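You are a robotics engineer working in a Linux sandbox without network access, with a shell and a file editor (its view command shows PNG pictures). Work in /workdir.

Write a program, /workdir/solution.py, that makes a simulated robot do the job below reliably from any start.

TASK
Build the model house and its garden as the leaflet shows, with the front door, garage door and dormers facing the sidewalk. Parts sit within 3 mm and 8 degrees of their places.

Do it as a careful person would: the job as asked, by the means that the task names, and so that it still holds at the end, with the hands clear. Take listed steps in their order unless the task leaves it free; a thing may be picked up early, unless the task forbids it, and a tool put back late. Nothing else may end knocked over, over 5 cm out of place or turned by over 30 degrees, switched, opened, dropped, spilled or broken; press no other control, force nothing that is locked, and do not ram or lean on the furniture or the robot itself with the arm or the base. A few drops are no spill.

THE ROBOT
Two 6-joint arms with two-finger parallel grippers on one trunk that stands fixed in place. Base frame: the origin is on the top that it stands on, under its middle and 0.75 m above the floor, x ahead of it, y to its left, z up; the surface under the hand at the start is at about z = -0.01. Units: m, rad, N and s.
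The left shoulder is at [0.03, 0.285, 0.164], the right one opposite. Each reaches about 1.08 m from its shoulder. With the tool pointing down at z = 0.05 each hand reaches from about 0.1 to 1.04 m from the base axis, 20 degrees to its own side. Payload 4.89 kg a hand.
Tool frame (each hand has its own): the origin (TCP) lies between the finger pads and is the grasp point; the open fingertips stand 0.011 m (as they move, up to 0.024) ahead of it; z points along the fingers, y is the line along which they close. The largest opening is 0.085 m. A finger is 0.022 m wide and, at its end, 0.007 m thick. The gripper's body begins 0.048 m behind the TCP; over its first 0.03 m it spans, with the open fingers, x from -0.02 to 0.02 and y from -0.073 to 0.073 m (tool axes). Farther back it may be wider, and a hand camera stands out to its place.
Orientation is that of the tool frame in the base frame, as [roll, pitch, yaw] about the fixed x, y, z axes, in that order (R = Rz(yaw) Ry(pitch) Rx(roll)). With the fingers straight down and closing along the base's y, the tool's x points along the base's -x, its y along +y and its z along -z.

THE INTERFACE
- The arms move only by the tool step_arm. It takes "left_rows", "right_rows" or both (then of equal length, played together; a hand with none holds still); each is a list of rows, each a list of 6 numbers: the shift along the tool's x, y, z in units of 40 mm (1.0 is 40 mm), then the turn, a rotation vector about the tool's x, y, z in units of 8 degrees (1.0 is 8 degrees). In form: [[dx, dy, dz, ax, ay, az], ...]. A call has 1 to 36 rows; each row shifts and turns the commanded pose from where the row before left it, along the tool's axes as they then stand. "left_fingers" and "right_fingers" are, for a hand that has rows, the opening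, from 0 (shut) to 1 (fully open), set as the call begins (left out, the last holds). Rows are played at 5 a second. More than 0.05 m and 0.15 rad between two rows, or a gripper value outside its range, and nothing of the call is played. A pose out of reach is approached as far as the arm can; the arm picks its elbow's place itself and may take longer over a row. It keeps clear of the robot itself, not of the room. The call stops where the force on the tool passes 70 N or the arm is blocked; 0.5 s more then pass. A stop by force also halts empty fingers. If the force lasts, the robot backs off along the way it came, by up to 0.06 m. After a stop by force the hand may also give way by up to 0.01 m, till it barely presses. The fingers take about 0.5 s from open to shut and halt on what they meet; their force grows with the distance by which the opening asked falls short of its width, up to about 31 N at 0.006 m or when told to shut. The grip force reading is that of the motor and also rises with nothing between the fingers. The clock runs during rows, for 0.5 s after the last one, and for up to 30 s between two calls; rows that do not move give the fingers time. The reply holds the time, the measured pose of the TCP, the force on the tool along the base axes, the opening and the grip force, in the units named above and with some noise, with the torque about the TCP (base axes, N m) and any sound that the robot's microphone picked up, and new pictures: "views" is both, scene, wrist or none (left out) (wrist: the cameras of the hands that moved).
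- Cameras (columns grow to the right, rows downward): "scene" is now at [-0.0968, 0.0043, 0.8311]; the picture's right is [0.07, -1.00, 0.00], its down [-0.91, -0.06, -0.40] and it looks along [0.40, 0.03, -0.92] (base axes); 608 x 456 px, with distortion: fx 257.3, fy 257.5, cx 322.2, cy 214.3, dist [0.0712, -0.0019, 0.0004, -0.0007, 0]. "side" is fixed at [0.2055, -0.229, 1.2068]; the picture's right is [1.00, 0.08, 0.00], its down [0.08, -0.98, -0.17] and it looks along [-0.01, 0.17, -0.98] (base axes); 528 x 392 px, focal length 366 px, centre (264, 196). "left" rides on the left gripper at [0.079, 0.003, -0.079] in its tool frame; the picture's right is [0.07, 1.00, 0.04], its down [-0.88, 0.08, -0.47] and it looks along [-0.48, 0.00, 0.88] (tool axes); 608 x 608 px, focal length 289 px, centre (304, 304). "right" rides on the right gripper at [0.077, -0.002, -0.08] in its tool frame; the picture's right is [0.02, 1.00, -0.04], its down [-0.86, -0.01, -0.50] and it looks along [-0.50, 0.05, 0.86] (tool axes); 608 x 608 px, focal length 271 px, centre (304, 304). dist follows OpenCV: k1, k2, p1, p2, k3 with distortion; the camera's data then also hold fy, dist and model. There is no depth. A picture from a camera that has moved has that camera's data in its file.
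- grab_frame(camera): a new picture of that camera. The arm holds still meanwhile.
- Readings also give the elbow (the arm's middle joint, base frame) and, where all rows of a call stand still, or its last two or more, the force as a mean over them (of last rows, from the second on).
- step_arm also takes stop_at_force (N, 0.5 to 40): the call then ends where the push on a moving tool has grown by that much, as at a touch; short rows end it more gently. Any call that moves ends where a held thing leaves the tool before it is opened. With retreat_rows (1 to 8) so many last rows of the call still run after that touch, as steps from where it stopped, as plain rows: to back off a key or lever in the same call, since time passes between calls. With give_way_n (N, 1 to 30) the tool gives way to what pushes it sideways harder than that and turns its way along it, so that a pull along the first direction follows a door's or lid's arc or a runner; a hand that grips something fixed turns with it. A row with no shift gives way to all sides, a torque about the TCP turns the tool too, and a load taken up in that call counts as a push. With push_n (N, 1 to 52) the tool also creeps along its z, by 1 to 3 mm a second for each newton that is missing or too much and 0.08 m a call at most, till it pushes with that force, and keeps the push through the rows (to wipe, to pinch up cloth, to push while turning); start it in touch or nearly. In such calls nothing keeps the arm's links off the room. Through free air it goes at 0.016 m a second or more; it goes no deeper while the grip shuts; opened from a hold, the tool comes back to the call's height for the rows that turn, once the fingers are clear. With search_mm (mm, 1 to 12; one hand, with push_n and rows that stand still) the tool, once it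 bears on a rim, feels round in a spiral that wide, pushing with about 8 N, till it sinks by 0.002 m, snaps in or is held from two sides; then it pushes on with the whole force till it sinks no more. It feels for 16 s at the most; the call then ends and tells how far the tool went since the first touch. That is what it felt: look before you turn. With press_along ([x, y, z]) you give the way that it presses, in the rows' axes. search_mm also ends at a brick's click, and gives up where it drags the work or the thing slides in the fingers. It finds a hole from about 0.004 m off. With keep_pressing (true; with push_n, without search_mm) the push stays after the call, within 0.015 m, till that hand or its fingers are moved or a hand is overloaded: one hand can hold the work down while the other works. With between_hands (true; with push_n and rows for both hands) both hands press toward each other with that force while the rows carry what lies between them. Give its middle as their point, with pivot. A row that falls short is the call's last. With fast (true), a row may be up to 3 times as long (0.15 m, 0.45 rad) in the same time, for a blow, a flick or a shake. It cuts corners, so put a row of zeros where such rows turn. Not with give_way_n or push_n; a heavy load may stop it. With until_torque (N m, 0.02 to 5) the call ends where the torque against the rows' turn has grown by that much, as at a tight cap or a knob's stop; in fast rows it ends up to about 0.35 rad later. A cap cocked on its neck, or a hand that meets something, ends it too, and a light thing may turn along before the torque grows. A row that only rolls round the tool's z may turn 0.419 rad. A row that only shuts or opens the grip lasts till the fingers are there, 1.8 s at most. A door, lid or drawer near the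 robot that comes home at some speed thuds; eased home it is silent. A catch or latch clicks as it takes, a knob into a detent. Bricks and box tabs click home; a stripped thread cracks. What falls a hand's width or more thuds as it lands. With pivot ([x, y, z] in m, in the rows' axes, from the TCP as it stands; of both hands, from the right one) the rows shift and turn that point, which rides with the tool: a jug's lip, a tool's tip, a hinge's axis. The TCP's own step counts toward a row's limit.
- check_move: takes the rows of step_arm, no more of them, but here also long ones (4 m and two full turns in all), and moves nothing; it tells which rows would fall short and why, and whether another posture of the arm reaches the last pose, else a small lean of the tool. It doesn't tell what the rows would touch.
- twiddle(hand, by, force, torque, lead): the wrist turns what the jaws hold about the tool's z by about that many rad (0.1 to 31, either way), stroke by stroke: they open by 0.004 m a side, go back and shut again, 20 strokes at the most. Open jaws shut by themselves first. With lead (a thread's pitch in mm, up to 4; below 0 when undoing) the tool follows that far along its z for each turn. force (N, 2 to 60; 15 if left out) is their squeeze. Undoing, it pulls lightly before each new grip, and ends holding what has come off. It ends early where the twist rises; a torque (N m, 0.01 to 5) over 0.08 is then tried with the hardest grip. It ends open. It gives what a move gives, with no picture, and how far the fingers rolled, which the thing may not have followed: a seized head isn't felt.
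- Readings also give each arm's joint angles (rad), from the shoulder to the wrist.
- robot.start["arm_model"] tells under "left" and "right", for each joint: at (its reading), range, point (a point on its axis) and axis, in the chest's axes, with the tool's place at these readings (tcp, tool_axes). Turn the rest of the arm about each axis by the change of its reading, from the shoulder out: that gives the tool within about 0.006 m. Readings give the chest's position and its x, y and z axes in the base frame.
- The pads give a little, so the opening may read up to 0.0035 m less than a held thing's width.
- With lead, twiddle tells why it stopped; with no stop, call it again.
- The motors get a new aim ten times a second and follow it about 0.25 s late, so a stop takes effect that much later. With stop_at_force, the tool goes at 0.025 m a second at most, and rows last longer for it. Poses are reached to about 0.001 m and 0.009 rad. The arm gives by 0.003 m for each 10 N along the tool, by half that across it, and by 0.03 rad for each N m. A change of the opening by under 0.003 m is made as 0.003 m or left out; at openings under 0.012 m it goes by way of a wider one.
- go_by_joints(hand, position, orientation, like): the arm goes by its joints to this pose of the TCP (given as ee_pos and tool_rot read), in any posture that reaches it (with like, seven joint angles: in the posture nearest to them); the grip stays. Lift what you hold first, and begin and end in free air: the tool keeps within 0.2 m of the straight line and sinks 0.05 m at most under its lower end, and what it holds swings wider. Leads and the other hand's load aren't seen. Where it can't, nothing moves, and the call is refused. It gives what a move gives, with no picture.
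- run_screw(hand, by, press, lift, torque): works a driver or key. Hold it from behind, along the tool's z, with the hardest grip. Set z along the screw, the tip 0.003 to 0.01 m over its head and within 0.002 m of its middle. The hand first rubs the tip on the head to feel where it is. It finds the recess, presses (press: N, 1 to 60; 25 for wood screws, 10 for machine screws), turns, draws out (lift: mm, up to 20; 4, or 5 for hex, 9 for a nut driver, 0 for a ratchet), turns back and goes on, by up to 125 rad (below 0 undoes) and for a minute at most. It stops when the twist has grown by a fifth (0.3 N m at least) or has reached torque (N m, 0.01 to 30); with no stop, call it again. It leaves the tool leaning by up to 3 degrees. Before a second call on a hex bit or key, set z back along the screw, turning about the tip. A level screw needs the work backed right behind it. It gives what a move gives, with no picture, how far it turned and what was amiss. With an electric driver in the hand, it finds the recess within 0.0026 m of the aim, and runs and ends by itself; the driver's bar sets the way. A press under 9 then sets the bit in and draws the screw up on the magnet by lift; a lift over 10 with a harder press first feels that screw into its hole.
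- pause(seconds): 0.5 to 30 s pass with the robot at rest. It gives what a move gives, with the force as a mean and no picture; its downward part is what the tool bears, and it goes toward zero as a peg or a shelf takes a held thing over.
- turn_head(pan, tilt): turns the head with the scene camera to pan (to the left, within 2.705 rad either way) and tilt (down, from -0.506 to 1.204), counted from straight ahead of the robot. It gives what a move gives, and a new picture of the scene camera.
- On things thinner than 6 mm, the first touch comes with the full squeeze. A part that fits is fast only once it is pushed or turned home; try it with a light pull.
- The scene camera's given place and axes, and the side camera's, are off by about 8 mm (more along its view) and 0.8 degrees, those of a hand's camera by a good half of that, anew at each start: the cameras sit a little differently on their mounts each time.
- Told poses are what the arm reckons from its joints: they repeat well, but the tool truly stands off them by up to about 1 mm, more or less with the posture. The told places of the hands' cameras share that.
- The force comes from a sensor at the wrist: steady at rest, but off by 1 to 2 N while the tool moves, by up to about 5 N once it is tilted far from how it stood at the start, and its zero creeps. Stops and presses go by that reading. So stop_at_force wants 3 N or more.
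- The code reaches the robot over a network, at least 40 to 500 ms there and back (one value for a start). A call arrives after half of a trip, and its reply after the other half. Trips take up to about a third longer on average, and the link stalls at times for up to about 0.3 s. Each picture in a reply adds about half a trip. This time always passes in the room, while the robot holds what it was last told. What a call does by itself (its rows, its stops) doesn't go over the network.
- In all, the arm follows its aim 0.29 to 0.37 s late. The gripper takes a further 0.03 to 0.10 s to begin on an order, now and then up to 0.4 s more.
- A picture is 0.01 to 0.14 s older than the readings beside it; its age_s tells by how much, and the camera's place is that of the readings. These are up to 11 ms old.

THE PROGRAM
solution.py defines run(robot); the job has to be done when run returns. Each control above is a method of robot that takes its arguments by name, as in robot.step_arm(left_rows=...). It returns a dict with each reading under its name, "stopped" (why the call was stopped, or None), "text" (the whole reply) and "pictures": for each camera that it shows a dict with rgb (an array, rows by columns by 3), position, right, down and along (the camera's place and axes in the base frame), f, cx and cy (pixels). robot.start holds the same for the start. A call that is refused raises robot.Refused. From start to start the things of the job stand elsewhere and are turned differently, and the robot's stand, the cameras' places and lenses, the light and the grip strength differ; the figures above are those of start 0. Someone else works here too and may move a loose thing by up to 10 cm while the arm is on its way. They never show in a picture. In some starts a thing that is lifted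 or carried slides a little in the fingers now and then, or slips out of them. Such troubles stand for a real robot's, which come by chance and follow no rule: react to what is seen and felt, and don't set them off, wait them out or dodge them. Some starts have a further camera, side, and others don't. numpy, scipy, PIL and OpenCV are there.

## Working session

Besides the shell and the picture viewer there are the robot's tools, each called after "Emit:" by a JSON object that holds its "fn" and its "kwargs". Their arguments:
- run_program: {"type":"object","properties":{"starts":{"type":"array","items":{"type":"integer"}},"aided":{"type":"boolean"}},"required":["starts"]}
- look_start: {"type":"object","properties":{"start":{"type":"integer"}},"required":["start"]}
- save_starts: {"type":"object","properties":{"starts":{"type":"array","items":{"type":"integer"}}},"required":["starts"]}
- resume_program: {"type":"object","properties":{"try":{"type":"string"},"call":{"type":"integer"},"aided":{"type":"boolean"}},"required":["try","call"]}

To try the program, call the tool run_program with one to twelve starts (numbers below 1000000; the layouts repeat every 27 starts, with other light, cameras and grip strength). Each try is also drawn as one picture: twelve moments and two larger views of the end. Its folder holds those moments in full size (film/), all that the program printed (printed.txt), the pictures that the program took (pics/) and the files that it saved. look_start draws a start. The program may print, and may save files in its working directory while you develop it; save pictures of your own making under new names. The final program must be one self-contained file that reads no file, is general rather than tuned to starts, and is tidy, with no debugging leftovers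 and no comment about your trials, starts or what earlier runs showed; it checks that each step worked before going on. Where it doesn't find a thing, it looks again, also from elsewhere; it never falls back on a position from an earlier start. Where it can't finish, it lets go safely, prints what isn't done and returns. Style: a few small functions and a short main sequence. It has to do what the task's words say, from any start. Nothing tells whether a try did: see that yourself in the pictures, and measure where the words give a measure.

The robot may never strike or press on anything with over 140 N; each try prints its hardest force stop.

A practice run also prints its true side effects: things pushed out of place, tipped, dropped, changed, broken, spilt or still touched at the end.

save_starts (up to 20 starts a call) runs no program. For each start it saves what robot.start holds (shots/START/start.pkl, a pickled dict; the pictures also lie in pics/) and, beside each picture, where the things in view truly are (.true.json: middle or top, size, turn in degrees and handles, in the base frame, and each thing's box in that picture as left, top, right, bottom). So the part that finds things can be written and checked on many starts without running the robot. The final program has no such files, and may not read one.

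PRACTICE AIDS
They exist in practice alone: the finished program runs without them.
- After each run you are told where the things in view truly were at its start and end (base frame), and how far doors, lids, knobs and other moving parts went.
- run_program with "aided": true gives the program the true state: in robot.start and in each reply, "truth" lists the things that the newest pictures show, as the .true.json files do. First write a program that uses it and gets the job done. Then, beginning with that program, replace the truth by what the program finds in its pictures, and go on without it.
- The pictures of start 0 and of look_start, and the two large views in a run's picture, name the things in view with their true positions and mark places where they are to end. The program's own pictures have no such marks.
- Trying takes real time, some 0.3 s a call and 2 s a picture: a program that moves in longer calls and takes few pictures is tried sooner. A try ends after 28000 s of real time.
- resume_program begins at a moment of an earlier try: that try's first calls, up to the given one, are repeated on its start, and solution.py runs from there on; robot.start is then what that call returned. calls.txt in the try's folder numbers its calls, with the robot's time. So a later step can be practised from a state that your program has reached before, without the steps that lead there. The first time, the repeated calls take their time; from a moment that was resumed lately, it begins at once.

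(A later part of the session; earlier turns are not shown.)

```bash
cd /workdir; cat src/d_vision.py src/e_finding.py
```

```text
# -------------------------------------------------------- measuring in pictures


@dataclass(eq=False)
class Thing:
    """A shape in the room; its pose holds the scale from the shape's mm to metres."""
    shape: Shape
    T: np.ndarray
    score: float = 0.0
    step: Step = None

    @property
    def middle(self):
        return apply(self.T, self.shape.middle)

    @property
    def top(self):
        return np.r_[self.middle[:2], apply(self.T, self.shape.corners)[:, 2].max()]


@dataclass(eq=False)
class View:
    """A hand camera's picture, the camera's pose, and where the robot isn't in the way."""
    image: np.ndarray
    T: np.ndarray
    f: float
    centre: np.ndarray
    free: np.ndarray

    @property
    def eye(self):
        return place_of(self.T)

    def pixels(self, points):
        q = (points - self.eye) @ self.T[:3, :3]
        return q[..., :2] / np.maximum(q[..., 2:], 1e-4) * self.f + self.centre

    def rays(self, pixels):
        q = (pixels - self.centre) / self.f
        return unit(np.concatenate([q, np.ones_like(q[..., :1])], -1) @ self.T[:3, :3].T)

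    def shows(self, points):
        return lookup(self.free, self.pixels(points))


def some(items, count):
    return items[np.unique(np.linspace(0, len(items) - 1, min(count, len(items))).astype(int))]


def lookup(image, pixels):
    """The nearest pixels' values; those of the border for places outside."""
    u = np.clip(pixels[..., 0] + 0.5, 0, image.shape[1] - 1).astype(int)
    v = np.clip(pixels[..., 1] + 0.5, 0, image.shape[0] - 1).astype(int)
    return image[v, u]


def hidden_by(things, view, points, grown=-0.15):
    hidden = np.zeros(len(points), bool)
    for thing in things:
        back = inv(thing.T)
        hidden |= thing.shape.hides(apply(back, view.eye), apply(back, points), grown)
    return hidden


def without(view, things):
    """The view with the things blanked out."""
    free = np.ones_like(view.free, np.uint8)
    for thing in things:
        for points in thing.shape.solids:
            points = apply(thing.T, points)
            points = points[(points - view.eye) @ view.T[:3, 2] > 0.01]
            if len(points):
                cv2.fillConvexPoly(free, cv2.convexHull(view.pixels(points).astype(np.int32)), 0)
    return replace(view, free=view.free & (cv2.erode(free, None, iterations=3) > 0))


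def expected_edges(shape, T, view, others=()):
    """The shape's edge points in sight: their numbers, places, pixels and normals in the picture."""
    k = shape.edges_from(apply(inv(T), view.eye))
    k = k[view.shows(apply(T, shape.edges[k]))]
    k = k[~hidden_by(others, view, apply(T, shape.edges[k]))]
    points = apply(T, shape.edges[k])
    pixels = view.pixels(points)
    along = unit(view.pixels(apply(T, shape.edges[k] + 0.1 * shape.along[k])) - pixels)
    return k, points, pixels, along[:, ::-1] * (-1, 1)


def without_edges(view, things):
    """The view with the things' edges blanked out, so that they aren't taken for those of something else."""
    free = view.free.astype(np.uint8)
    for thing in things:
        _, _, pixels, normals = expected_edges(thing.shape, thing.T, view, things)
        strokes = pixels[:, None] + normals[:, None, ::-1] * [(3, -3), (-3, 3)]
        cv2.polylines(free, np.rint(strokes).astype(np.int32), False, 0, 3)
    return replace(view, free=free > 0)


def nearest_edges(view, pixels, normals, reach):
    """How far along each normal the picture has an edge, and how clear it is (0 to 1)."""
    if not len(pixels):
        return np.zeros((2, 0))
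    steps = np.arange(-reach - 1.5, reach + 1.6, 0.5)
    line = pixels[:, None] + steps[:, None] * normals[:, None]
    along = (normals[:, ::-1] * (-1, 1))[:, None]
    profile = np.mean([cv2.remap(view.image, (line + k * along).astype(np.float32), None, cv2.INTER_LINEAR,
                                 borderMode=cv2.BORDER_REPLICATE) for k in (-1.5, 0, 1.5)], 0)
    slope = norm(profile[:, 3:] - profile[:, :-3], axis=2)
    before, middle, after = slope[:, :-2], slope[:, 1:-1], slope[:, 2:]
    offsets = steps[1:-4] + 0.75
    peaks = (middle >= before) & (middle > after)
    best = np.argmax(peaks * np.sqrt(middle) * np.exp(-0.8 * (offsets / reach) ** 2), 1)
    a, b, c, found = (v[np.arange(len(best)), best] for v in (before, middle, after, peaks))
    fine = np.clip(0.5 * (c - a) / np.maximum(2 * b - a - c, 1e-6), -0.5, 0.5)
    return offsets[best] + 0.5 * fine, found * b ** 2 / (b ** 2 + 9 ** 2)


def adjust(scene, spread, reaches):
    """Finds the numbers x for which the (shape, pose, view, others) of scene(x) match their pictures.

    They start from zero, and spread tells how far each is likely to be off."""
    x = np.zeros(len(spread))
    for reach in reaches:
        found = []
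        for shape, T, view, others in scene(x * spread):
            k, _, pixels, normals = expected_edges(shape, T, view, others)
            found.append((shape.edges[k], pixels, normals, *nearest_edges(view, pixels, normals, reach)))
        slopes = np.transpose([np.concatenate([
            dot(view.pixels(apply(T, at)) - pixels, normals) * 1e4
            for (_, T, view, _), (at, pixels, normals, *_) in zip(scene((x + 1e-4 * e) * spread), found)])
            for e in np.eye(len(x))])
        gaps, clear = (np.concatenate([f[i] for f in found]) for i in (3, 4))
        step = 0 * x
        for slack in (reach / 1.5, reach / 2, reach / 3, reach / 3):
            weighted = slopes.T * clear / (1 + ((gaps - slopes @ step) / slack) ** 2) ** 2
            step = np.linalg.solve(weighted @ slopes + np.eye(len(x)), weighted @ gaps - x)
        x += step
    return x * spread


def fitted(thing, views, spread, reaches=(4, 3, 2), others=(), axes=np.eye(3)):
    """The thing moved to match the views; spread is for its shift and turn in these axes, and its size."""
    def moved(x):
        motion = nudge(np.r_[axes @ x[:3], axes @ x[3:6]], thing.middle)
        return motion @ thing.T @ pose(axes=np.eye(3) * (1 + sum(x[6:])))

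    def sights(x):
        T = moved(x)
        return [(thing.shape, T, view, others) for view in views]

    found = Thing(thing.shape, moved(adjust(sights, np.array(spread), reaches)))
    return replace(found, score=likeness(found, views, others))


def light_and_tint(ratio):
    """The logarithm of a ratio of colours: its mean, and the square of what is left."""
    ratio = np.log(ratio, dtype=np.float32)
    light = ratio @ np.full(3, 1 / 3, np.float32)
    return light, dot(ratio, ratio) - 3 * light ** 2


def colour_match(seen, paint):
    """How well colours agree (0 to 1), allowing for light and shade, and more so for strong colours."""
    paint = np.asarray(paint, np.float32) + 0.1
    light, tint = light_and_tint((seen / TABLE_SHADE + 0.1) / paint)
    return 1 / (1 + ((light / 0.45) ** 2 + tint / (0.12 ** 2 + 0.3 * light_and_tint(paint)[1])) ** 2)


def colours_seen(thing, view, others=(), count=200):
    shape, eye = thing.shape, apply(inv(thing.T), view.eye)
    k = some(np.flatnonzero(dot(shape.outward, unit(eye - shape.skin)) > 0.25), count)
    k = k[view.shows(apply(thing.T, shape.skin[k]))]
    k = k[~hidden_by([thing, *others], view, apply(thing.T, shape.skin[k]))]
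    light = 0.65 + 0.35 * np.maximum(shape.outward[k] @ axes_of(thing.T)[2], 0)
    return colour_match(lookup(view.image, view.pixels(apply(thing.T, shape.skin[k]))), shape.colours[k] * light[:, None])


def edges_seen(thing, view, others=()):
    gaps, clear = nearest_edges(view, *expected_edges(thing.shape, thing.T, view, others)[2:], 2)
    return clear / (1 + (gaps / (0.6 + 0.0004 * view.f / norm(view.eye - thing.middle))) ** 4)


def likeness(thing, views, others=()):
    """How well the thing shows (0 to 1); a single view is a close one in the hand's shadow, so colour is left out."""
    edges, colours = [np.concatenate([[0] * 4, *(seen(thing, view, others) for view in views)]).mean()
                      for seen in (edges_seen, colours_seen)]
    return edges * min(1, colours / 0.5) if len(views) > 1 else edges


def in_green(view):
    """The view with nothing but the lawn's colour in it."""
    red, green, blue = np.moveaxis(view.image, -1, 0)
    lawn = np.clip((green - np.maximum(red, blue)) / (green + 15) * 6, 0, 1) * 100
    return replace(view, image=np.dstack([cv2.GaussianBlur(lawn, (0, 0), 1)] * 3))


# ------------------------------------------------------- finding things in views

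BARS = heading(np.arange(6) * 30 * DEG).astype(np.float32)
ON_TABLE, ANYHOW = (0.004, 0.004, 0, 0, 0, 0.15), (0.004, 0.004, 0.004, 0.15, 0.15, 0.15)
SHIFTS, TURNS = [(6.5, 0), (-6.5, 0), (3, 1), (-3, -1), (0, 3), (0, -3)], [(0, 0, 90), (0, 0, 180)]
SURE, FOUND, HINT, STILL_THERE = 0.6, 0.5, 0.4, 0.36


def plan_view(view, origin, cell, size, sight):
    """The view laid flat on a level grid: colours, edges along the BARS and upright edges, and a weight."""
    x, y = np.meshgrid(*(np.float32(origin[i] - view.eye[i] + np.arange(2 * size[i]) * cell / 2) for i in (0, 1)),
                       indexing="ij")
    offsets = np.dstack([x, y, np.full_like(x, origin[2] - view.eye[2])])
    pixels = view.pixels(view.eye + offsets).astype(np.float32)
    flat = cv2.remap(view.image, pixels, None, cv2.INTER_LINEAR, borderMode=cv2.BORDER_REPLICATE)
    dx, dy = (cv2.Sobel(flat, -1, *order, scale=0.25) for order in ((0, 1), (1, 0)))
    xx, xy, yy = dot(dx, dx), dot(dx, dy), dot(dy, dy)
    signs = [flat]
    for a, b in (*BARS[:, :2], np.moveaxis(unit(offsets[..., :2]), -1, 0)):
        across = np.maximum(2 * (b * b * xx - 2 * a * b * xy + a * a * yy) - xx - yy, 0)
        signs.append(cv2.dilate(cv2.blur(across / (xx + yy + 20 ** 2), (3, 3)), None))
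    weight = lookup(view.free, pixels[::2, ::2]) / (1 + (norm(offsets[::2, ::2], axis=2) / sight) ** 6)
    return np.dstack([sign[::2, ::2] for sign in (*signs, np.ones_like(x))]) * weight[..., None]


def telling_points(shape, rest):
    """Some of the edge and skin points that show in most views from above."""
    eyes = apply(inv(rest), [Z, *(Z + 0.5 * heading(np.arange(5) * 72 * DEG))])
    edges = np.sort(np.concatenate([shape.edges_from(eye) for eye in eyes]))
    shown = sum(~shape.hides(eye, shape.skin) & (shape.outward @ unit(eyes[0]) > 0.1) for eye in eyes)
    return some(edges, 71), some(np.flatnonzero(shown > 2), 31)


class Layers:
    """Views laid over one another on level planes above the table; what lies in a plane is sharp there."""

    def __init__(self, views, region, cell=0.0025, sight=0.35):
        self.origin, self.cell, self.maps = region.min(0), cell, {}
        self.size = (np.ptp(region, axis=0)[:2] / cell).astype(int) + 1
        outline = cv2.convexHull(((region - self.origin)[:, 1::-1] / cell).astype(np.int32))
        self.inside = cv2.fillConvexPoly(np.zeros(self.size, np.uint8), outline, 1)
        self.layers = np.zeros((int(0.04 / cell), *self.size, 11), np.float32)
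        for view in views:
            flat, eye = plan_view(view, self.origin, cell, self.size, sight), (view.eye - self.origin) / cell
            for level, layer in enumerate(self.layers):
                grow = eye[2] / (eye[2] - 2 * level)
                warp = np.c_[np.eye(2) * grow, eye[1::-1] * (1 - grow)]
                layer += cv2.warpAffine(flat, warp, self.size[::-1], flags=cv2.WARP_INVERSE_MAP)
        self.layers /= self.layers[..., 10:] + np.float32([0.02] * 3 + [0.7] * 8)

    def sign_of(self, level, sign):
        """Where a level shows an edge of a given direction (its number) or a colour."""
        if (level, sign) not in self.maps:
            layer = self.layers[min(level, len(self.layers) - 1)]
            found = colour_match(layer[..., :3], sign) if isinstance(sign, tuple) else layer[..., 3 + sign]
            self.maps[level, sign] = np.pad(found, 60)
        return self.maps[level, sign]

    def share(self, points, signs):
        cells = np.rint(points / self.cell / (1, 1, 2)).astype(int)
        return sum(self.sign_of(level, sign)[60 + i:, 60 + j:][:self.size[0], :self.size[1]]
                   for (i, j, level), sign in zip(cells, signs)) / len(cells)

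    def agreement(self, shape, T, edges, skin):
        directions = abs(shape.along[edges] @ axes_of(T).T @ np.vstack([BARS, Z]).T).argmax(1)
        return (self.share(apply(T, shape.edges[edges]), directions)
                * self.share(apply(T, shape.skin[skin]), map(tuple, shape.colours[skin])))

    def guesses(self, shape, rest, count):
        """The likeliest places of a shape that rests on the table in a given way."""
        points = telling_points(shape, rest)
        ways = len(shape.turns) if abs(axes_of(rest)[2, 2]) > 0.99 else 1
        steps = int(min(12 + 0.005 * shape.radius / self.cell, 150) / ways) + 1
        poses = [pose(axes=turn(k * 360 * DEG / ways / steps * Z)) @ rest for k in range(steps)]
        scores = np.array([self.agreement(shape, T, *points) for T in poses])
        best = scores.max(0) * self.inside
        peaks = np.argwhere((best == ndimage.maximum_filter(best, 9)) & (best > 0.5 * best.max()))
        self.maps.clear()
        return [Thing(shape, pose(self.origin + self.cell * np.array([i, j, 0])) @ poses[scores[:, i, j].argmax()])
                for i, j in sorted(peaks, key=lambda peak: -best[tuple(peak)])[:count]]


def best_views(views, point, count, others=()):
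    views = [view for view in views if view.shows(point) and not hidden_by(others, view, point[None])[0]]
    return sorted(views, key=lambda view: norm(view.eye - point))[:count]


def checked(guess, views, others, hops=SHIFTS + TURNS, spread=ON_TABLE):
    """The guess fitted to the views, hopping on while a place or turn close by shows better."""
    def settled(thing, along=0, across=0, angle=0):
        x = thing.T[:3, 0] * (X + Y)
        hop = nudge(np.r_[along * x + across * np.cross(Z, x), angle * DEG * Z], thing.middle)
        return fitted(replace(thing, T=hop @ thing.T), views, spread, others=others)

    views = best_views(views, guess.top, 7, others) if len(views) > 1 else views
    best, last = settled(guess) if views else replace(guess, score=0), STILL_THERE
    while best.score > last + 0.004:
        last, best = best.score, max([best, *(settled(best, *hop) for hop in hops)], key=lambda thing: thing.score)
    return best


def located(guess, views, others, hops=SHIFTS + TURNS):
    """The guess fitted as resting on a level top, unless it shows much better as leaning on something."""
    level = checked(guess, views, others, hops)
    if not level.score:
        return level
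    rough = fitted(level, best_views(views, guess.top, 7, others) or views, ANYHOW, (10, 8, 6, 5), others)
    tilted = checked(rough, views, others, [], ANYHOW)
    return tilted if tilted.score > 1.15 * level.score else level


def overlap(a, b):
    core = apply(inv(b.T) @ a.T, 0.6 * some(a.shape.points, 300) + 0.4 * a.shape.middle)
    return any(((core @ normals.T - offsets).max(1) < 1).mean() > 0.03 for normals, offsets in b.shape.planes)


@cache
def rests(shape):
    """The poses in which a shape can rest on a level top, the upright one first."""
    hull, middle, downs = ConvexHull(shape.corners).equations, shape.skin.mean(0), [-Z]
    for *down, offset in hull:
        foot = middle - np.multiply(down, middle @ down + offset)
        if (hull @ np.r_[foot, 1]).max() < 1e-6 and (apply(shape.turns, downs) @ down).max() < 0.97:
            downs.append(down)
    poses = [pose(axes=Rotation.align_vectors(-Z, down)[0].as_matrix()) @ pose(-shape.middle) for down in downs]
    return [raised(T, -apply(T, shape.corners)[:, 2].min()) for T in poses]


def on_level(shapes, scale, views, region, known, upright):
    """Fitted guesses at the shapes on a level region, beside the things that are known."""
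    level, views = region[0, 2], [without_edges(view, known) for view in views]
    in_the_way = [thing for thing in known if thing.top[2] > level + 0.008 and thing.shape is not FOOT]
    layers = Layers([without(view, in_the_way) for view in views], region)
    guesses = [(checked if upright else located)(guess, views, known)
               for shape in dict.fromkeys(shapes) for rest in rests(shape)[:1 if upright else None]
               for guess in layers.guesses(shape, pose(axes=np.eye(3) * scale) @ rest, 6)]
    return [guess for guess in guesses if apply(guess.T, guess.shape.corners)[:, 2].min() > level - 0.004]


def near_seat(step, seat, views, known):
    """Fitted guesses at a part that sits in its seat, or askew on the rim."""
    views = [without_edges(view, known) for view in views]
    leans = [0 * X, *(0.25 * heading(np.arange(4) * 90 * DEG))]
    poses = [np.eye(4), *(pose(share * (step.depth + abs(step.wall)) * Z, turn(lean)) for share in (0.3, 0.65, 1) for lean in leans)]
    guesses = [located(Thing(step.shape, seat @ T), views, known, []) for T in poses]
    return [guess for guess in guesses if guess.middle[2] > Thing(step.shape, seat).middle[2] - 0.002]


def sits(thing, seat):
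    """Whether a part is down in a seat, and the right way round."""
    off = apply(thing.T @ thing.shape.turns, thing.shape.corners) - apply(seat, thing.shape.corners)
    return thing.score > STILL_THERE and (abs(off) < (0.0038, 0.0038, 0.0022)).all((1, 2)).any()


def find_leaflet(views, table):
    """Searches the strip behind the plate for the leaflet, whose size is its own."""
    views = best_views(views, apply(table, (70, 240, 70)), 6)
    tries = [Thing(LEAFLET, table @ pose((x, y, 0), np.eye(3) * size))
             for x in range(-80, 81, 8) for y in (180, 200, 220) for size in (0.92, 0.97, 1.02, 1.07)]
    leaflet = max(tries, key=lambda thing: np.concatenate([colours_seen(thing, view, count=500) for view in views]).mean())
    return fitted(leaflet, views, (0.01, 0.01, 0.002, 0, 0, 0.05, 0.04), (14, 10, 7, 5, 3, 2))
```

```bash
cd /workdir; cat src/f_robot.py src/g_scene.py
```

```text
# ----------------------------------------------------------------- the robot
# Its links and hands are pictured as balls: x, y, z and radius.

OPEN = 0.085
ROUGH_HAND = np.array([(0, 0, -0.11, 0.05), (0.085, 0, -0.092, 0.022), (-0.05, 0, -0.1, 0.025),
                       *product([0], (-0.05, 0.05), (-0.075, -0.04, -0.005), [0.025])])


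def strung(a, b, radius, count):
    middles = np.linspace(a, b, count, axis=-2)
    return np.concatenate([middles, np.full_like(middles[..., :1], radius)], -1)


def stuffed(low, high, radius):
    """Balls that fill a box."""
    lines = [np.linspace(a + 0.8 * radius, b - 0.8 * radius, int((b - a) / (1.6 * radius) + 0.8))
             for a, b in zip(low, high)]
    return np.array(list(product(*lines, [radius])))


def fingertips(width):
    """How far the fingertips stand ahead of the TCP."""
    return np.sqrt(0.0575 ** 2 - (width / 2 - 0.0057) ** 2) - 0.033


@cache
def hand_balls(width):
    y, z = 500 * width, 1000 * fingertips(width)
    finger = np.vstack([
        stuffed((-11, y, z - 3.2), (11, y + 7, z), 2), stuffed((-11, y + 1, z - 22), (11, y + 8, z - 3), 4.5),
        stuffed((-11, y + 1, z - 40), (11, y + 14, z - 21), 5),
        stuffed((-14, y + 1, z - 57), (14, y + 33, z - 41), 9),
        *[strung((x, y + 7.5, z - 46), (x, 13, -77), 9, 5) for x in (-12, 12)],
        strung((0, y + 24, z - 54), (0, 54 + y / 6, -65 - y / 2), 14, 3)])
    body = [*[strung((0, side, -92), (0, side, -150), 36, 3) for side in (-10, 10)],
            stuffed((-32, -18, -72), (32, 18, -51), 8),
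            strung((85, 0, -92), (45, 0, -125), 20, 3), strung((-50, -10, -105), (-50, 10, -105), 20, 2)]
    return np.vstack([finger, finger * (1, -1, 1, 1), *body]) / 1000


def placed(T, balls):
    middles = apply(T, balls[:, :3])
    return np.concatenate([middles, np.broadcast_to(balls[:, 3:], middles[..., :1].shape)], -1)


def gap_between(a, b):
    """The least gap between two sets of balls, for each of many postures."""
    p, q = a[..., :3], b[..., :3]
    squares = dot(p, p)[..., None] + dot(q, q)[..., None, :] - 2 * p @ np.swapaxes(q, -1, -2)
    return (np.sqrt(abs(squares)) - a[..., 3:] - b[..., None, :, 3]).min((-1, -2))


def behind(balls, eye, rays, slack):
    """Which of the rays from the eye pass one of the balls within the slack."""
    sight, radius = balls[:, :3] - eye, balls[:, 3] + slack
    apart = norm(sight, axis=1) > radius + 0.015
    return (rays @ sight[apart].T > np.sqrt((dot(sight, sight) - radius ** 2)[apart])).any(-1)


def camera_pose(picture):
    axes = np.c_[picture["right"], picture["down"], picture["along"]]
    return pose(picture["position"], Rotation.from_matrix(axes).as_matrix())


class Arm:
    """One arm: its last readings, what it can reach, and its moves and pictures."""

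    def __init__(self, robot, name):
        self.robot, self.name, self.other, self.barred = robot, name, None, []
        self.frame, self.opening, self.held, self.hold = np.eye(4), robot.start[name + "_width"], None, None
        self.shoulder = np.add(robot.start["chest position"], robot.start["arm_model"][name]["point"][0])
        self.side = np.sign(self.shoulder[1])
        away = 140 * DEG * self.side
        self.parked = pose(self.shoulder + 0.48 * heading(away) + 0.19 * Z, turn(away * Z) @ DOWN)
        self.read(robot.start)
        self.camera = robot.start["pictures"][name]
        self.mount = inv(self.T) @ camera_pose(self.camera)
        self.lens, self.slack, self.white = np.eye(4), 0.008, None

    def read(self, reply):
        name = self.name
        axes = Rotation.from_euler("xyz", reply[name + "_tool_rot"]).as_matrix()
        self.T, self.width = self.frame @ pose(reply[name + "_ee_pos"], axes), reply[name + "_width"]
        if self.held:
            self.held.T = self.T @ self.hold

    def wrist(self, place, z):
        """The wrist's middle, the direction of the elbow's axis and that of the wrist's second axis."""
        middle = place - 0.242 * z
        x, y, _ = np.moveaxis(middle - self.shoulder, -1, 0)
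        across = heading(np.arctan2(y, x) + self.side * np.arcsin(np.minimum(0.134 / np.hypot(x, y), 1)) + 90 * DEG)
        return middle, across, unit(np.cross(z, across))

    def links(self, T):
        """The balls of base and upper arm, of the forearm and of the wrist, and how well T is in reach."""
        z, shoulder = T[..., :3, 2], self.shoulder + 0 * place_of(T)
        middle, across, axis = self.wrist(place_of(T), z)
        end, inward, ahead = middle - 0.1 * axis, -self.side * across, np.cross(across, Z)
        out, up = dot(end - shoulder, ahead), (end - shoulder)[..., 2]
        span = np.hypot(out, up)
        lean = np.arctan2(out, up) - np.arccos(np.clip((0.425 ** 2 - 0.392 ** 2 + span ** 2) / (0.85 * span), -1, 1))
        elbow = shoulder + 0.425 * (np.sin(lean)[..., None] * ahead + np.cos(lean)[..., None] * Z)
        upper = [strung(shoulder - 0.14 * Z, shoulder + 0.02 * Z, 0.062, 5),
                 strung(shoulder + 0.04 * inward, shoulder + 0.158 * inward, 0.062, 4),
                 strung(shoulder + 0.138 * inward, elbow + 0.138 * inward, 0.053, 12)]
        fore = [strung(elbow + 0.027 * inward, elbow + 0.147 * inward, 0.06, 3),
                strung(elbow + 0.007 * inward, end - 0.127 * inward, 0.042, 10)]
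        wrist = [strung(end - 0.147 * inward, end, 0.042, 5), strung(end, middle + 0.01 * axis, 0.042, 4),
                 strung(middle - 0.02 * z, middle + 0.1 * z, 0.042, 4)]
        leeway = np.min([0.809 - span, out - 0.046, dot(middle - shoulder, ahead) - 0.076,
                         (0.9 - abs(dot(z, across))) / 5, (3.02 - abs(self.bearings(T)[..., 6])) / 5,
                         np.maximum(ahead[..., 0], self.side * ahead[..., 1] - 0.2) / 5], 0)
        return *(np.concatenate(group, -2) for group in (upper, fore, wrist)), leeway

    def balls(self, T):
        return np.concatenate([*self.links(T)[:3], placed(T, hand_balls(self.width))], -2)

    def leeway(self, poses):
        """How far each pose is from the end of the arm's reach, or from too close to itself or the other arm."""
        upper, fore, wrist, leeway = self.links(poses)
        hand, other = placed(poses, ROUGH_HAND), np.vstack(self.other.links(self.other.parked)[:2])
        for a, b, least in ((wrist, upper, 0.046), (hand, upper, 0.034), (hand, fore, 0.03),
                            (wrist, other, 0.035), (hand, other, 0.033), (fore, other, 0.035)):
            leeway = np.minimum(leeway, gap_between(a, b) - least)
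        return leeway

    def bearings(self, T):
        """A pose as angle, distance and height from the shoulder, direction of the fingers, and roll."""
        x, y, height = np.moveaxis(place_of(T) - self.shoulder, -1, 0)
        angle, z = np.arctan2(y, x), T[..., :3, 2]
        axis = self.wrist(place_of(T), z)[2]
        return np.stack([angle, np.hypot(x, y), height, dot(z, heading(angle)), dot(z, heading(angle + 90 * DEG)),
                         z[..., 2], np.arctan2(dot(axis, T[..., :3, 1]), -dot(axis, T[..., :3, 0]))], -1)

    def poses_at(self, bearings):
        angle, distance, height, out, aside, up, roll = bearings.T[..., None]
        ahead = heading(angle[:, 0])
        place = self.shoulder + distance * ahead + height * Z
        z = unit(out * ahead + aside * np.cross(Z, ahead) + up * Z)
        axis = self.wrist(place, z)[2]
        x = -axis * np.cos(roll) - np.cross(z, axis) * np.sin(roll)
        return pose(place, np.stack([x, np.cross(z, x), z], -1))

    def way(self, a, b, stride):
        """Poses at most a stride apart that lead from one pose to another, easing out and in."""
        a, b = self.bearings(np.array([a, b]))
        rough = self.poses_at(np.linspace(a, b, 21))
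        hops = inv(rough[:-1]) @ rough[1:]
        count = int(20 * max(norm(place_of(hops), axis=1).max(), norm(turn_of(hops), axis=1).max() / 3) / stride) + 1
        shares = np.convolve(np.ones(count), (0.25, 0.5, 0.25)).cumsum() / count
        return self.poses_at(a + np.outer(shares, b - a))

    def move(self, *stops, stride=0.047, opening=None, wait=0, **guards):
        """Sets the fingers, moves through the stops and stands for some rows; tells what cut that short."""
        poses = [self.T]
        if opening is not None and abs(min(opening, OPEN) - self.opening) > 1e-4:
            self.opening = float(np.clip(opening, 0.0005, OPEN))
            guards[self.name + "_fingers"] = self.opening / OPEN
            poses *= 4
        for stop in stops:
            poses += list(self.way(poses[-1], stop, stride))
        hops = [inv(a) @ b for a, b in pairwise(poses + poses[-1:] * wait)]
        rows = [np.r_[place_of(hop) / 0.04, turn_of(hop) / (8 * DEG)].round(9).tolist() for hop in hops]
        for first in range(0, len(rows), 36):
            reply = self.robot.step_arm(**{self.name + "_rows": rows[first:first + 36]}, **guards)
            self.read(reply)
            if self.held and (self.width < self.opening + 0.0006 or "left the tool" in str(reply["stopped"])):
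                self.held = None
                raise Setback("a part slipped out of the fingers")
            if reply["stopped"]:
                return reply["stopped"]
        return None

    def set_fingers(self, opening):
        self.move(opening=opening, wait=2)

    def blank_view(self, T, balls):
        """A view without a picture, free wherever the balls don't cover it."""
        view = View(None, T, self.camera["f"], np.array([self.camera["cx"], self.camera["cy"]]) - 0.5, None)
        rows, columns = self.camera["rgb"].shape[:2]
        rays = view.rays(np.dstack(np.meshgrid(np.arange(0.5, columns, 2), np.arange(0.5, rows, 2))))
        slack = np.where(balls[:, 3] > 0.04, 0.016, self.slack)
        covered = np.array([behind(balls, view.eye, row, slack) for row in rays]).repeat(2, 0).repeat(2, 1)
        return replace(view, free=ndimage.binary_erosion(~covered[:rows, :columns], iterations=2))

    def look(self):
        """A new view, tinted so that the table, which fills most of the first one, is grey."""
        picture = self.robot.grab_frame(camera=self.name)["pictures"][self.name]
        self.T = self.frame @ camera_pose(picture) @ inv(self.mount)
        image = cv2.GaussianBlur(picture["rgb"].astype(np.float32), (0, 0), 0.6)
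        robot = np.vstack([self.balls(self.T), self.other.balls(self.other.T)])
        view = self.blank_view(self.T @ self.mount @ self.lens, robot)
        if self.white is None:
            self.white = np.percentile(image[view.free], 65, axis=0).astype(np.float32)
        return replace(view, image=image * (TABLE_SHADE / self.white))


# ------------------------------------------------- getting about above the table

CLEAR, ROOMY = 0.015, 0.024


class Scene:
    """The arms and all that is known to stand around them."""

    def __init__(self, robot):
        self.arms = left, right = Arm(robot, "left"), Arm(robot, "right")
        left.other, right.other = right, left
        self.table, self.scale, self.unknown = -0.005, 0.001, 0.29
        self.trunk = [Thing(shape, pose(place * (X + Y), np.eye(3) / 1000))
                      for shape, place in ((POST, 0), *product((FOOT, STAND), (left.shoulder, right.shoulder)))]
        self.fixed, self.built, self.loose, self.views, self.top = self.trunk, [], [], [], None
        self.vantages = iter(grid((0.28, 0.38, 0.33), (0, 0.2, -0.15)))

    def things(self, *but):
        return [thing for thing in self.fixed + self.built + self.loose if thing not in but]

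    def missing(self):
        kit = Counter([RACK, *(step.shape for step in STEPS)])
        return list((kit - Counter(thing.shape for thing in self.things())).elements())

    def to_do(self):
        return [step for step in STEPS if all(part.step is not step for part in self.built)]

    def seat(self, step):
        return self.built[0].T @ pose(step.seat)


class Obstacles:
    """Tells how much room an arm and its load have among the things."""

    def __init__(self, scene, *but):
        self.floor = scene.table + scene.unknown
        self.points = KDTree(np.vstack([apply(thing.T, thing.shape.points) for thing in scene.things(*but)]),
                             balanced_tree=False)

    def gap(self, balls, enough=0.03):
        gaps = np.where(balls[..., 3] < 0.05, balls[..., 2] - balls[..., 3] - self.floor, enough).min(1)
        for radius in np.unique(balls[:1, :, 3]):
            middles = balls[:, balls[0, :, 3] == radius, :3]
            gaps = np.minimum(gaps, self.points.query(middles, distance_upper_bound=radius + enough)[0].min(1) - radius)
        return gaps

    def hand_gap(self, poses, width, load=(), enough=0.03):
        return self.gap(placed(poses, np.vstack([hand_balls(min(width, OPEN)), *load])), enough)

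    def leeway(self, arm, poses):
        return np.minimum(arm.leeway(poses), self.gap(np.concatenate(arm.links(poses)[:3], 1)[:, 10:]) - 0.018)

    def allow(self, arm, poses, least, width, load=(), spare=0.0):
        """Which of the poses the arm can take while hand and load keep the least gap."""
        fine = self.hand_gap(poses, width, load, abs(least) + 1e-4) > least
        for T in arm.barred:
            fine &= remoteness(poses, T) > 0.02
        if fine.any():
            fine[fine] = self.leeway(arm, poses[fine]) > spare
        return fine


def remoteness(poses, T):
    """About how far the hand's parts have to go from one pose to others."""
    return norm((poses - T) * (0.1, 0.1, 0.1, 1), axis=(-2, -1))


def load_balls(shape, hold):
    return [np.pad(apply(hold, np.vstack([some(shape.corners, 40), some(shape.points, 120)])), ((0, 0), (0, 1)))]


def load_of(arm):
    return load_balls(arm.held.shape, arm.hold) if arm.held else []


def reach(arm, *stops, wait=2, **options):
    """Moves as told and makes sure that the hand got there; if not, that pose isn't tried again."""
    stopped = arm.move(*stops, wait=wait, **options)
    if stopped or norm(place_of(arm.T - stops[-1])) > 0.012:
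        arm.barred.append(stops[-1])
        raise Setback(stopped or "the arm fell short")


def backed(T, distance):
    """The pose drawn back upward, square to the line along which the fingers close."""
    return pose(np.multiply.outer(distance, unit(Z - T[2, 1] * T[:3, 1]))) @ T


def headroom(arm, T, obstacles, width, load=(), least=0.0):
    """How far the hand has to back off from a pose to be in free air; zero if it can't."""
    distances = np.arange(0.005, 0.17, 0.005)
    free = obstacles.allow(arm, backed(T, distances), CLEAR, width, load)
    way = backed(T, distances[:free.argmax() + 1])
    return distances[free.argmax()] * (free.any() and obstacles.allow(arm, way, least, width).all())


def rise(scene, arm, opening):
    """Draws the hand back till it is in free air, also with such an opening."""
    poses, obstacles = backed(arm.T, np.arange(0, 0.2, 0.005)), Obstacles(scene)
    gaps = [obstacles.hand_gap(poses, width, load_of(arm)) for width in np.linspace(arm.width, opening, 4).round(3)]
    if steps := np.minimum(np.min(gaps, 0), CLEAR).argmax():
        arm.move(poses[steps], stride=0.012)


def route(arm, goal, clear):
    """Stops with clear stretches between: none, or ones higher up, or else ones found by chance from both ends."""
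    ends = arm.bearings(np.array([arm.T, goal]))
    for height, distance in product(np.arange(ends[:, 2].min(), 0.25, 0.02), (None, 0.4)):
        stops = np.linspace(*ends, 4)
        stops[:, 2], stops[1:3, 1] = np.maximum(stops[:, 2], height), distance
        stops = [arm.T, *arm.poses_at(stops if distance else stops[::3]), goal]
        if all(clear(a, b, stride) for stride in (0.06, 0.008) for a, b in pairwise(stops)):
            return stops
    chance, trees = np.random.default_rng(len(arm.barred)), ([[arm.T]], [[goal]])
    for side in (0, 1) * 1000:
        aim = ends[0] + chance.random() * (ends[1] - ends[0]) + chance.normal(size=7) * (0.2, 0, 0, 0.2, 0.2, 0, 0.5)
        aim[1:3] = chance.uniform((0.25, -0.1), (0.8, 0.35))
        chain = min(trees[side], key=lambda chain: remoteness(arm.poses_at(aim[None])[0], chain[-1]))
        stop = arm.poses_at(np.linspace(arm.bearings(chain[-1]), aim, 20))[chance.choice((1, 3, 8, 19))]
        if clear(chain[-1], stop):
            trees[side].append([*chain, stop])
            first, last = (min(tree, key=lambda chain: remoteness(stop, chain[-1])) for tree in trees)
            if clear(first[-1], last[-1]):
                return first + last[::-1]
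    arm.barred.append(goal)
    raise Setback("no free way was found")


def travel(scene, arm, goal, opening=None):
    """Goes to the goal through free air, once the other arm is out of the way."""
    if norm(place_of(arm.other.T - arm.other.parked)) > 0.02 and goal is not arm.parked:
        travel(scene, arm.other, arm.other.parked)
    obstacles, load, width = Obstacles(scene), load_of(arm), opening or arm.width
    rise(scene, arm, width)

    def room(poses):
        return np.array([obstacles.hand_gap(poses, width, load) - ROOMY, obstacles.leeway(arm, poses)])

    def clear(a, b, stride=0.008):
        way = arm.way(a, b, stride)
        needed = np.min([has + 0.12 * remoteness(way, end) - 0.003 for end, has in ends], 0)
        return (stride > 0.05 or clear(a, b, 0.06)) and (room(way) > np.minimum(needed, 0)).all()

    ends = [(end, room(end[None])) for end in (arm.T, goal)]
    stops = route(arm, goal, clear)
    for k in range(len(stops) - 2, 0, -1):
        if clear(stops[k - 1], stops[k + 1]):
            del stops[k]
    reach(arm, *stops[1:], opening=opening)


# ------------------------------------------------------------- looking around


def aimed(arm, target, roll, tilt, distance):
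    """The tool's pose for a picture of the target; roll and tilt, in degrees, say from which side."""
    x, y, _ = target - arm.shoulder
    axes = turn((np.arctan2(y, x) + arm.side * roll * DEG) * Z) @ turn(-tilt * DEG * Y) @ DOWN
    return pose(target - axes @ (place_of(arm.mount) + distance * turn(-12 * DEG * Y) @ Z), axes)


def in_sight(scene, view, spots, sight):
    seen = view.shows(spots) & (norm(spots - view.eye, axis=1) < sight)
    seen[seen] = ~hidden_by(scene.fixed + scene.built, view, spots[seen])
    return seen


def lookouts(scene, arm, spots, distance):
    """Free poses of the arm, each with its camera's place and the spots that it would show."""
    poses = np.array([aimed(arm, spot, roll, tilt, distance) for spot in some(spots, 12 + len(spots) // 16)
                      for roll in range(-135, 181, 45) for tilt in (-10, 20, 40)])
    blank = arm.blank_view(arm.mount @ arm.lens, hand_balls(OPEN))
    for T in poses[Obstacles(scene).allow(arm, poses, 1.5 * CLEAR, OPEN, spare=0.01)]:
        view = replace(blank, T=T @ blank.T)
        covered = behind(np.vstack(arm.links(T)[:2]), view.eye, unit(spots - view.eye), 0.025)
        yield arm, T, view.eye, in_sight(scene, view, spots, 1.35 * distance) & ~covered


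def look_at(scene, spots, distance, times, views=()):
    """Takes pictures till each spot has been seen so many times, from different sides."""
    options = [option for arm in scene.arms for option in lookouts(scene, arm, spots, distance)]
    views, wanted = list(views), np.full(len(spots), float(times))
    for count in range(60 if options else 0):
        if count == len(views):
            worth = np.array([seen @ np.maximum(wanted, 0) for *_, seen in options])
            if worth.max() <= 0.008 * len(spots):
                break
            cost = [0.3 + norm(place_of(T - arm.T)) + 0.15 * norm(axes_of(T) - axes_of(arm.T)) for arm, T, *_ in options]
            arm, T, *_ = options.pop(np.argmax(worth / np.square(cost) * (worth > 0.008 * len(spots))))
            travel(scene, arm, T, OPEN)
            views.append(arm.look())
        wanted -= in_sight(scene, views[count], spots, 1.35 * distance)
        options = [option for option in options if norm(option[2] - views[count].eye) > 0.3 * distance]
        if not options:
            break
    return views


def grid(xs, ys, z=0.0):
    return np.array(list(product(xs, ys, [z])))


def find_plate(scene, arm):
    """A first idea of where the base plate lies, from high above the table."""
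    for spot in scene.vantages:
        travel(scene, arm, aimed(arm, spot, 50, 5, 0.42), OPEN)
        view = arm.look()
        layers = Layers([view], grid((0, 0.7), (-0.5, 0.5), scene.table), 0.006, sight=0.6)
        for plate in layers.guesses(PLATE, pose(PLATE_HEIGHT * scene.scale * Z, np.eye(3) * scene.scale), 1):
            say("plate guess", colours_seen(plate, view).mean())
            if colours_seen(plate, view).mean() > 0.4:
                return plate
    raise Setback("the base plate wasn't found")


def circle_plate(scene, arm, plate):
    """Views of the plate from all sides."""
    poses = np.array([aimed(arm, apply(plate.T, x * X), *side) for x, *side in (
        (0, 160, 0, 0.26), (70, 90, 20, 0.25), (0, 45, 25, 0.33), (-90, 20, -5, 0.24), (90, 0, -5, 0.24),
        (-50, -60, 20, 0.25), (0, -120, 15, 0.28))])
    for T in poses[Obstacles(scene).allow(arm, poses, CLEAR, OPEN, spare=0.005)]:
        travel(scene, arm, T, OPEN)
        yield arm.look()


def calibrate(arm, plate, views):
    """Measures the plate, the kit's size and how the arm's camera sits; gives the views set right."""
    spread = np.array([0.01, 0.01, 0.01, 0, 0, 0.05, 0.05, *[0.005] * 3, *[0.01] * 3, 0.001, 0.001])
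    views = [replace(view, T=view.T @ inv(arm.lens)) for view in views]
    for shape, pictures, reaches in ((LAWN, [in_green(view) for view in views], (24, 20, 16, 12, 8, 6, 4, 3)),
                                     (PLATE, views, (3, 2, 1.5))):
        def moved(x):
            return nudge(x[:6], plate.middle) @ plate.T @ pose(axes=np.eye(3) * (1 + x[6]))

        def sights(x):
            T = nudge(np.r_[0 * Z, x[13:], 0], plate.middle) @ moved(x)
            return [(shape, T, replace(view, T=view.T @ arm.lens @ nudge(x[7:13])), ()) for view in pictures]

        found = adjust(sights, spread, reaches)
        plate.T, arm.lens, arm.slack = moved(found), arm.lens @ nudge(found[7:13]), 0
    views = [replace(view, T=view.T @ arm.lens) for view in views]
    say("plate", arm.name, len(views), likeness(plate, views), norm(plate.T[:3, 0]) * 1e5)
    if likeness(plate, views) < FOUND:
        raise Setback("the base plate couldn't be measured")
    return views


def furnish(scene, plate):
    """Takes the kit's size, the table's height and the rough places of leaflet and wall from the plate."""
    table = pose(apply(plate.T, -PLATE_HEIGHT * Z), axes_of(plate.T) / 1000)
    scene.built, scene.scale, scene.table, scene.unknown = [plate], norm(plate.T[:3, 0]), table[2, 3], 0.1
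    scene.fixed = [*scene.trunk, Thing(ROOM, table), Thing(LEAFLET, table @ pose(175 * Y, np.eye(3) * 1.25))]
    scene.top = apply(table, grid(range(-560, 561, 40), range(-320, 401, 40), 22))


def take_in_room(scene):
    """Measures the plate with each hand's camera, and makes the two arms agree on its place."""
    left, right = scene.arms
    scene.fixed, scene.built, scene.unknown = scene.trunk, [], 0.29
    for arm in scene.arms:
        bearings = arm.bearings(arm.T)
        bearings[1:3] = 0.44, 0.19
        reach(arm, raised(arm.T, 0.03), *arm.poses_at(bearings[None]), wait=0)
    furnish(scene, plate := find_plate(scene, left))
    views, place = calibrate(left, plate, circle_plate(scene, left, plate)), plate.middle
    furnish(scene, plate)
    scene.views = calibrate(right, plate, circle_plate(scene, right, plate))
    furnish(scene, plate)
    scene.views += [replace(view, T=pose(plate.middle - place) @ view.T) for view in views]
    left.frame = pose(plate.middle - place) @ left.frame
    say("arms differ", (plate.middle - place) * 1e3)
    scene.fixed[-1] = find_leaflet(scene.views, scene.fixed[-2].T)


def check_again(scene, views):
    """Strikes off what the views don't show in its place; a built part vouches for those under it."""
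    for thing in scene.loose + sorted(scene.built[1:], key=lambda part: -part.step.seat[2]):
        others = scene.things(thing)
        close = [view for view in best_views(views, thing.top, 7, others) if norm(view.eye - thing.top) < 0.38]
        bears = thing.step and any(part.step.bearer is thing.shape for part in scene.built[1:])
        if not thing.score or (len(close) > 2 and not bears and not sits(tell(thing, located(thing, close, others, [])), thing.T)):
            (scene.built if thing.step else scene.loose).remove(thing)
            say("STRUCK", nm(thing))


def adopt(scene, guesses, bearer=None):
    """Takes the best guesses for the missing parts, the doubtful ones only after a closer look."""
    refuted = []
    for thing in sorted(guesses, key=lambda thing: -thing.score):
        others = [other for other in scene.things() if other.shape not in (bearer, FOOT)]
        others += [other for other in refuted if other.shape is thing.shape]
        if thing.score < HINT or thing.shape not in scene.missing() or any(overlap(thing, other) for other in others):
            continue
        if thing.score < SURE:
            refuted.append(thing)
            views = [without_edges(view, scene.things()) for view in look_at(scene, thing.top[None], 0.19, 5)]
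            thing = tell(thing, located(thing, views, scene.things()), "closer")
        if steps := [step for step in scene.to_do() if step.shape is thing.shape and sits(thing, scene.seat(step))]:
            thing = replace(thing, T=scene.seat(steps[0]), step=steps[0])
        if thing.score > FOUND:
            (scene.built if thing.step else scene.loose).append(thing)
            say("seated" if thing.step else "found", nm(thing), thing.score, thing.middle * 1e3, axes_of(thing.T)[2])


def take_stock(scene, spots, distance, views=()):
    """Looks over a stretch of the table and brings the lists of things up to date; gives the views."""
    views = look_at(scene, spots, distance, 3, views)
    check_again(scene, views)
    for height, upright in ((0, True), (0, True), (0, False), (PLATE_HEIGHT, False)):
        if scene.missing():
            region = spots * (X + Y) + (scene.table + height * scene.scale) * Z
            adopt(scene, on_level(scene.missing(), scene.scale, views, region, scene.things(), upright))
    for step in scene.to_do():
        if step.shape in scene.missing():
            adopt(scene, near_seat(step, scene.seat(step), views, scene.things()), step.bearer)
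    return views


def look_for_parts(scene, places):
    """Looks around the places, then ever farther afield while a part is missing."""
    apart, views = KDTree(np.array(places)[:, :2]).query(scene.top[:, :2])[0], []
    for radius in (0.14, 0.3, 2):
        views = take_stock(scene, scene.top[apart < apart.min() + radius], 0.24, views)
        if set(scene.missing()) <= {RACK}:
            break
```

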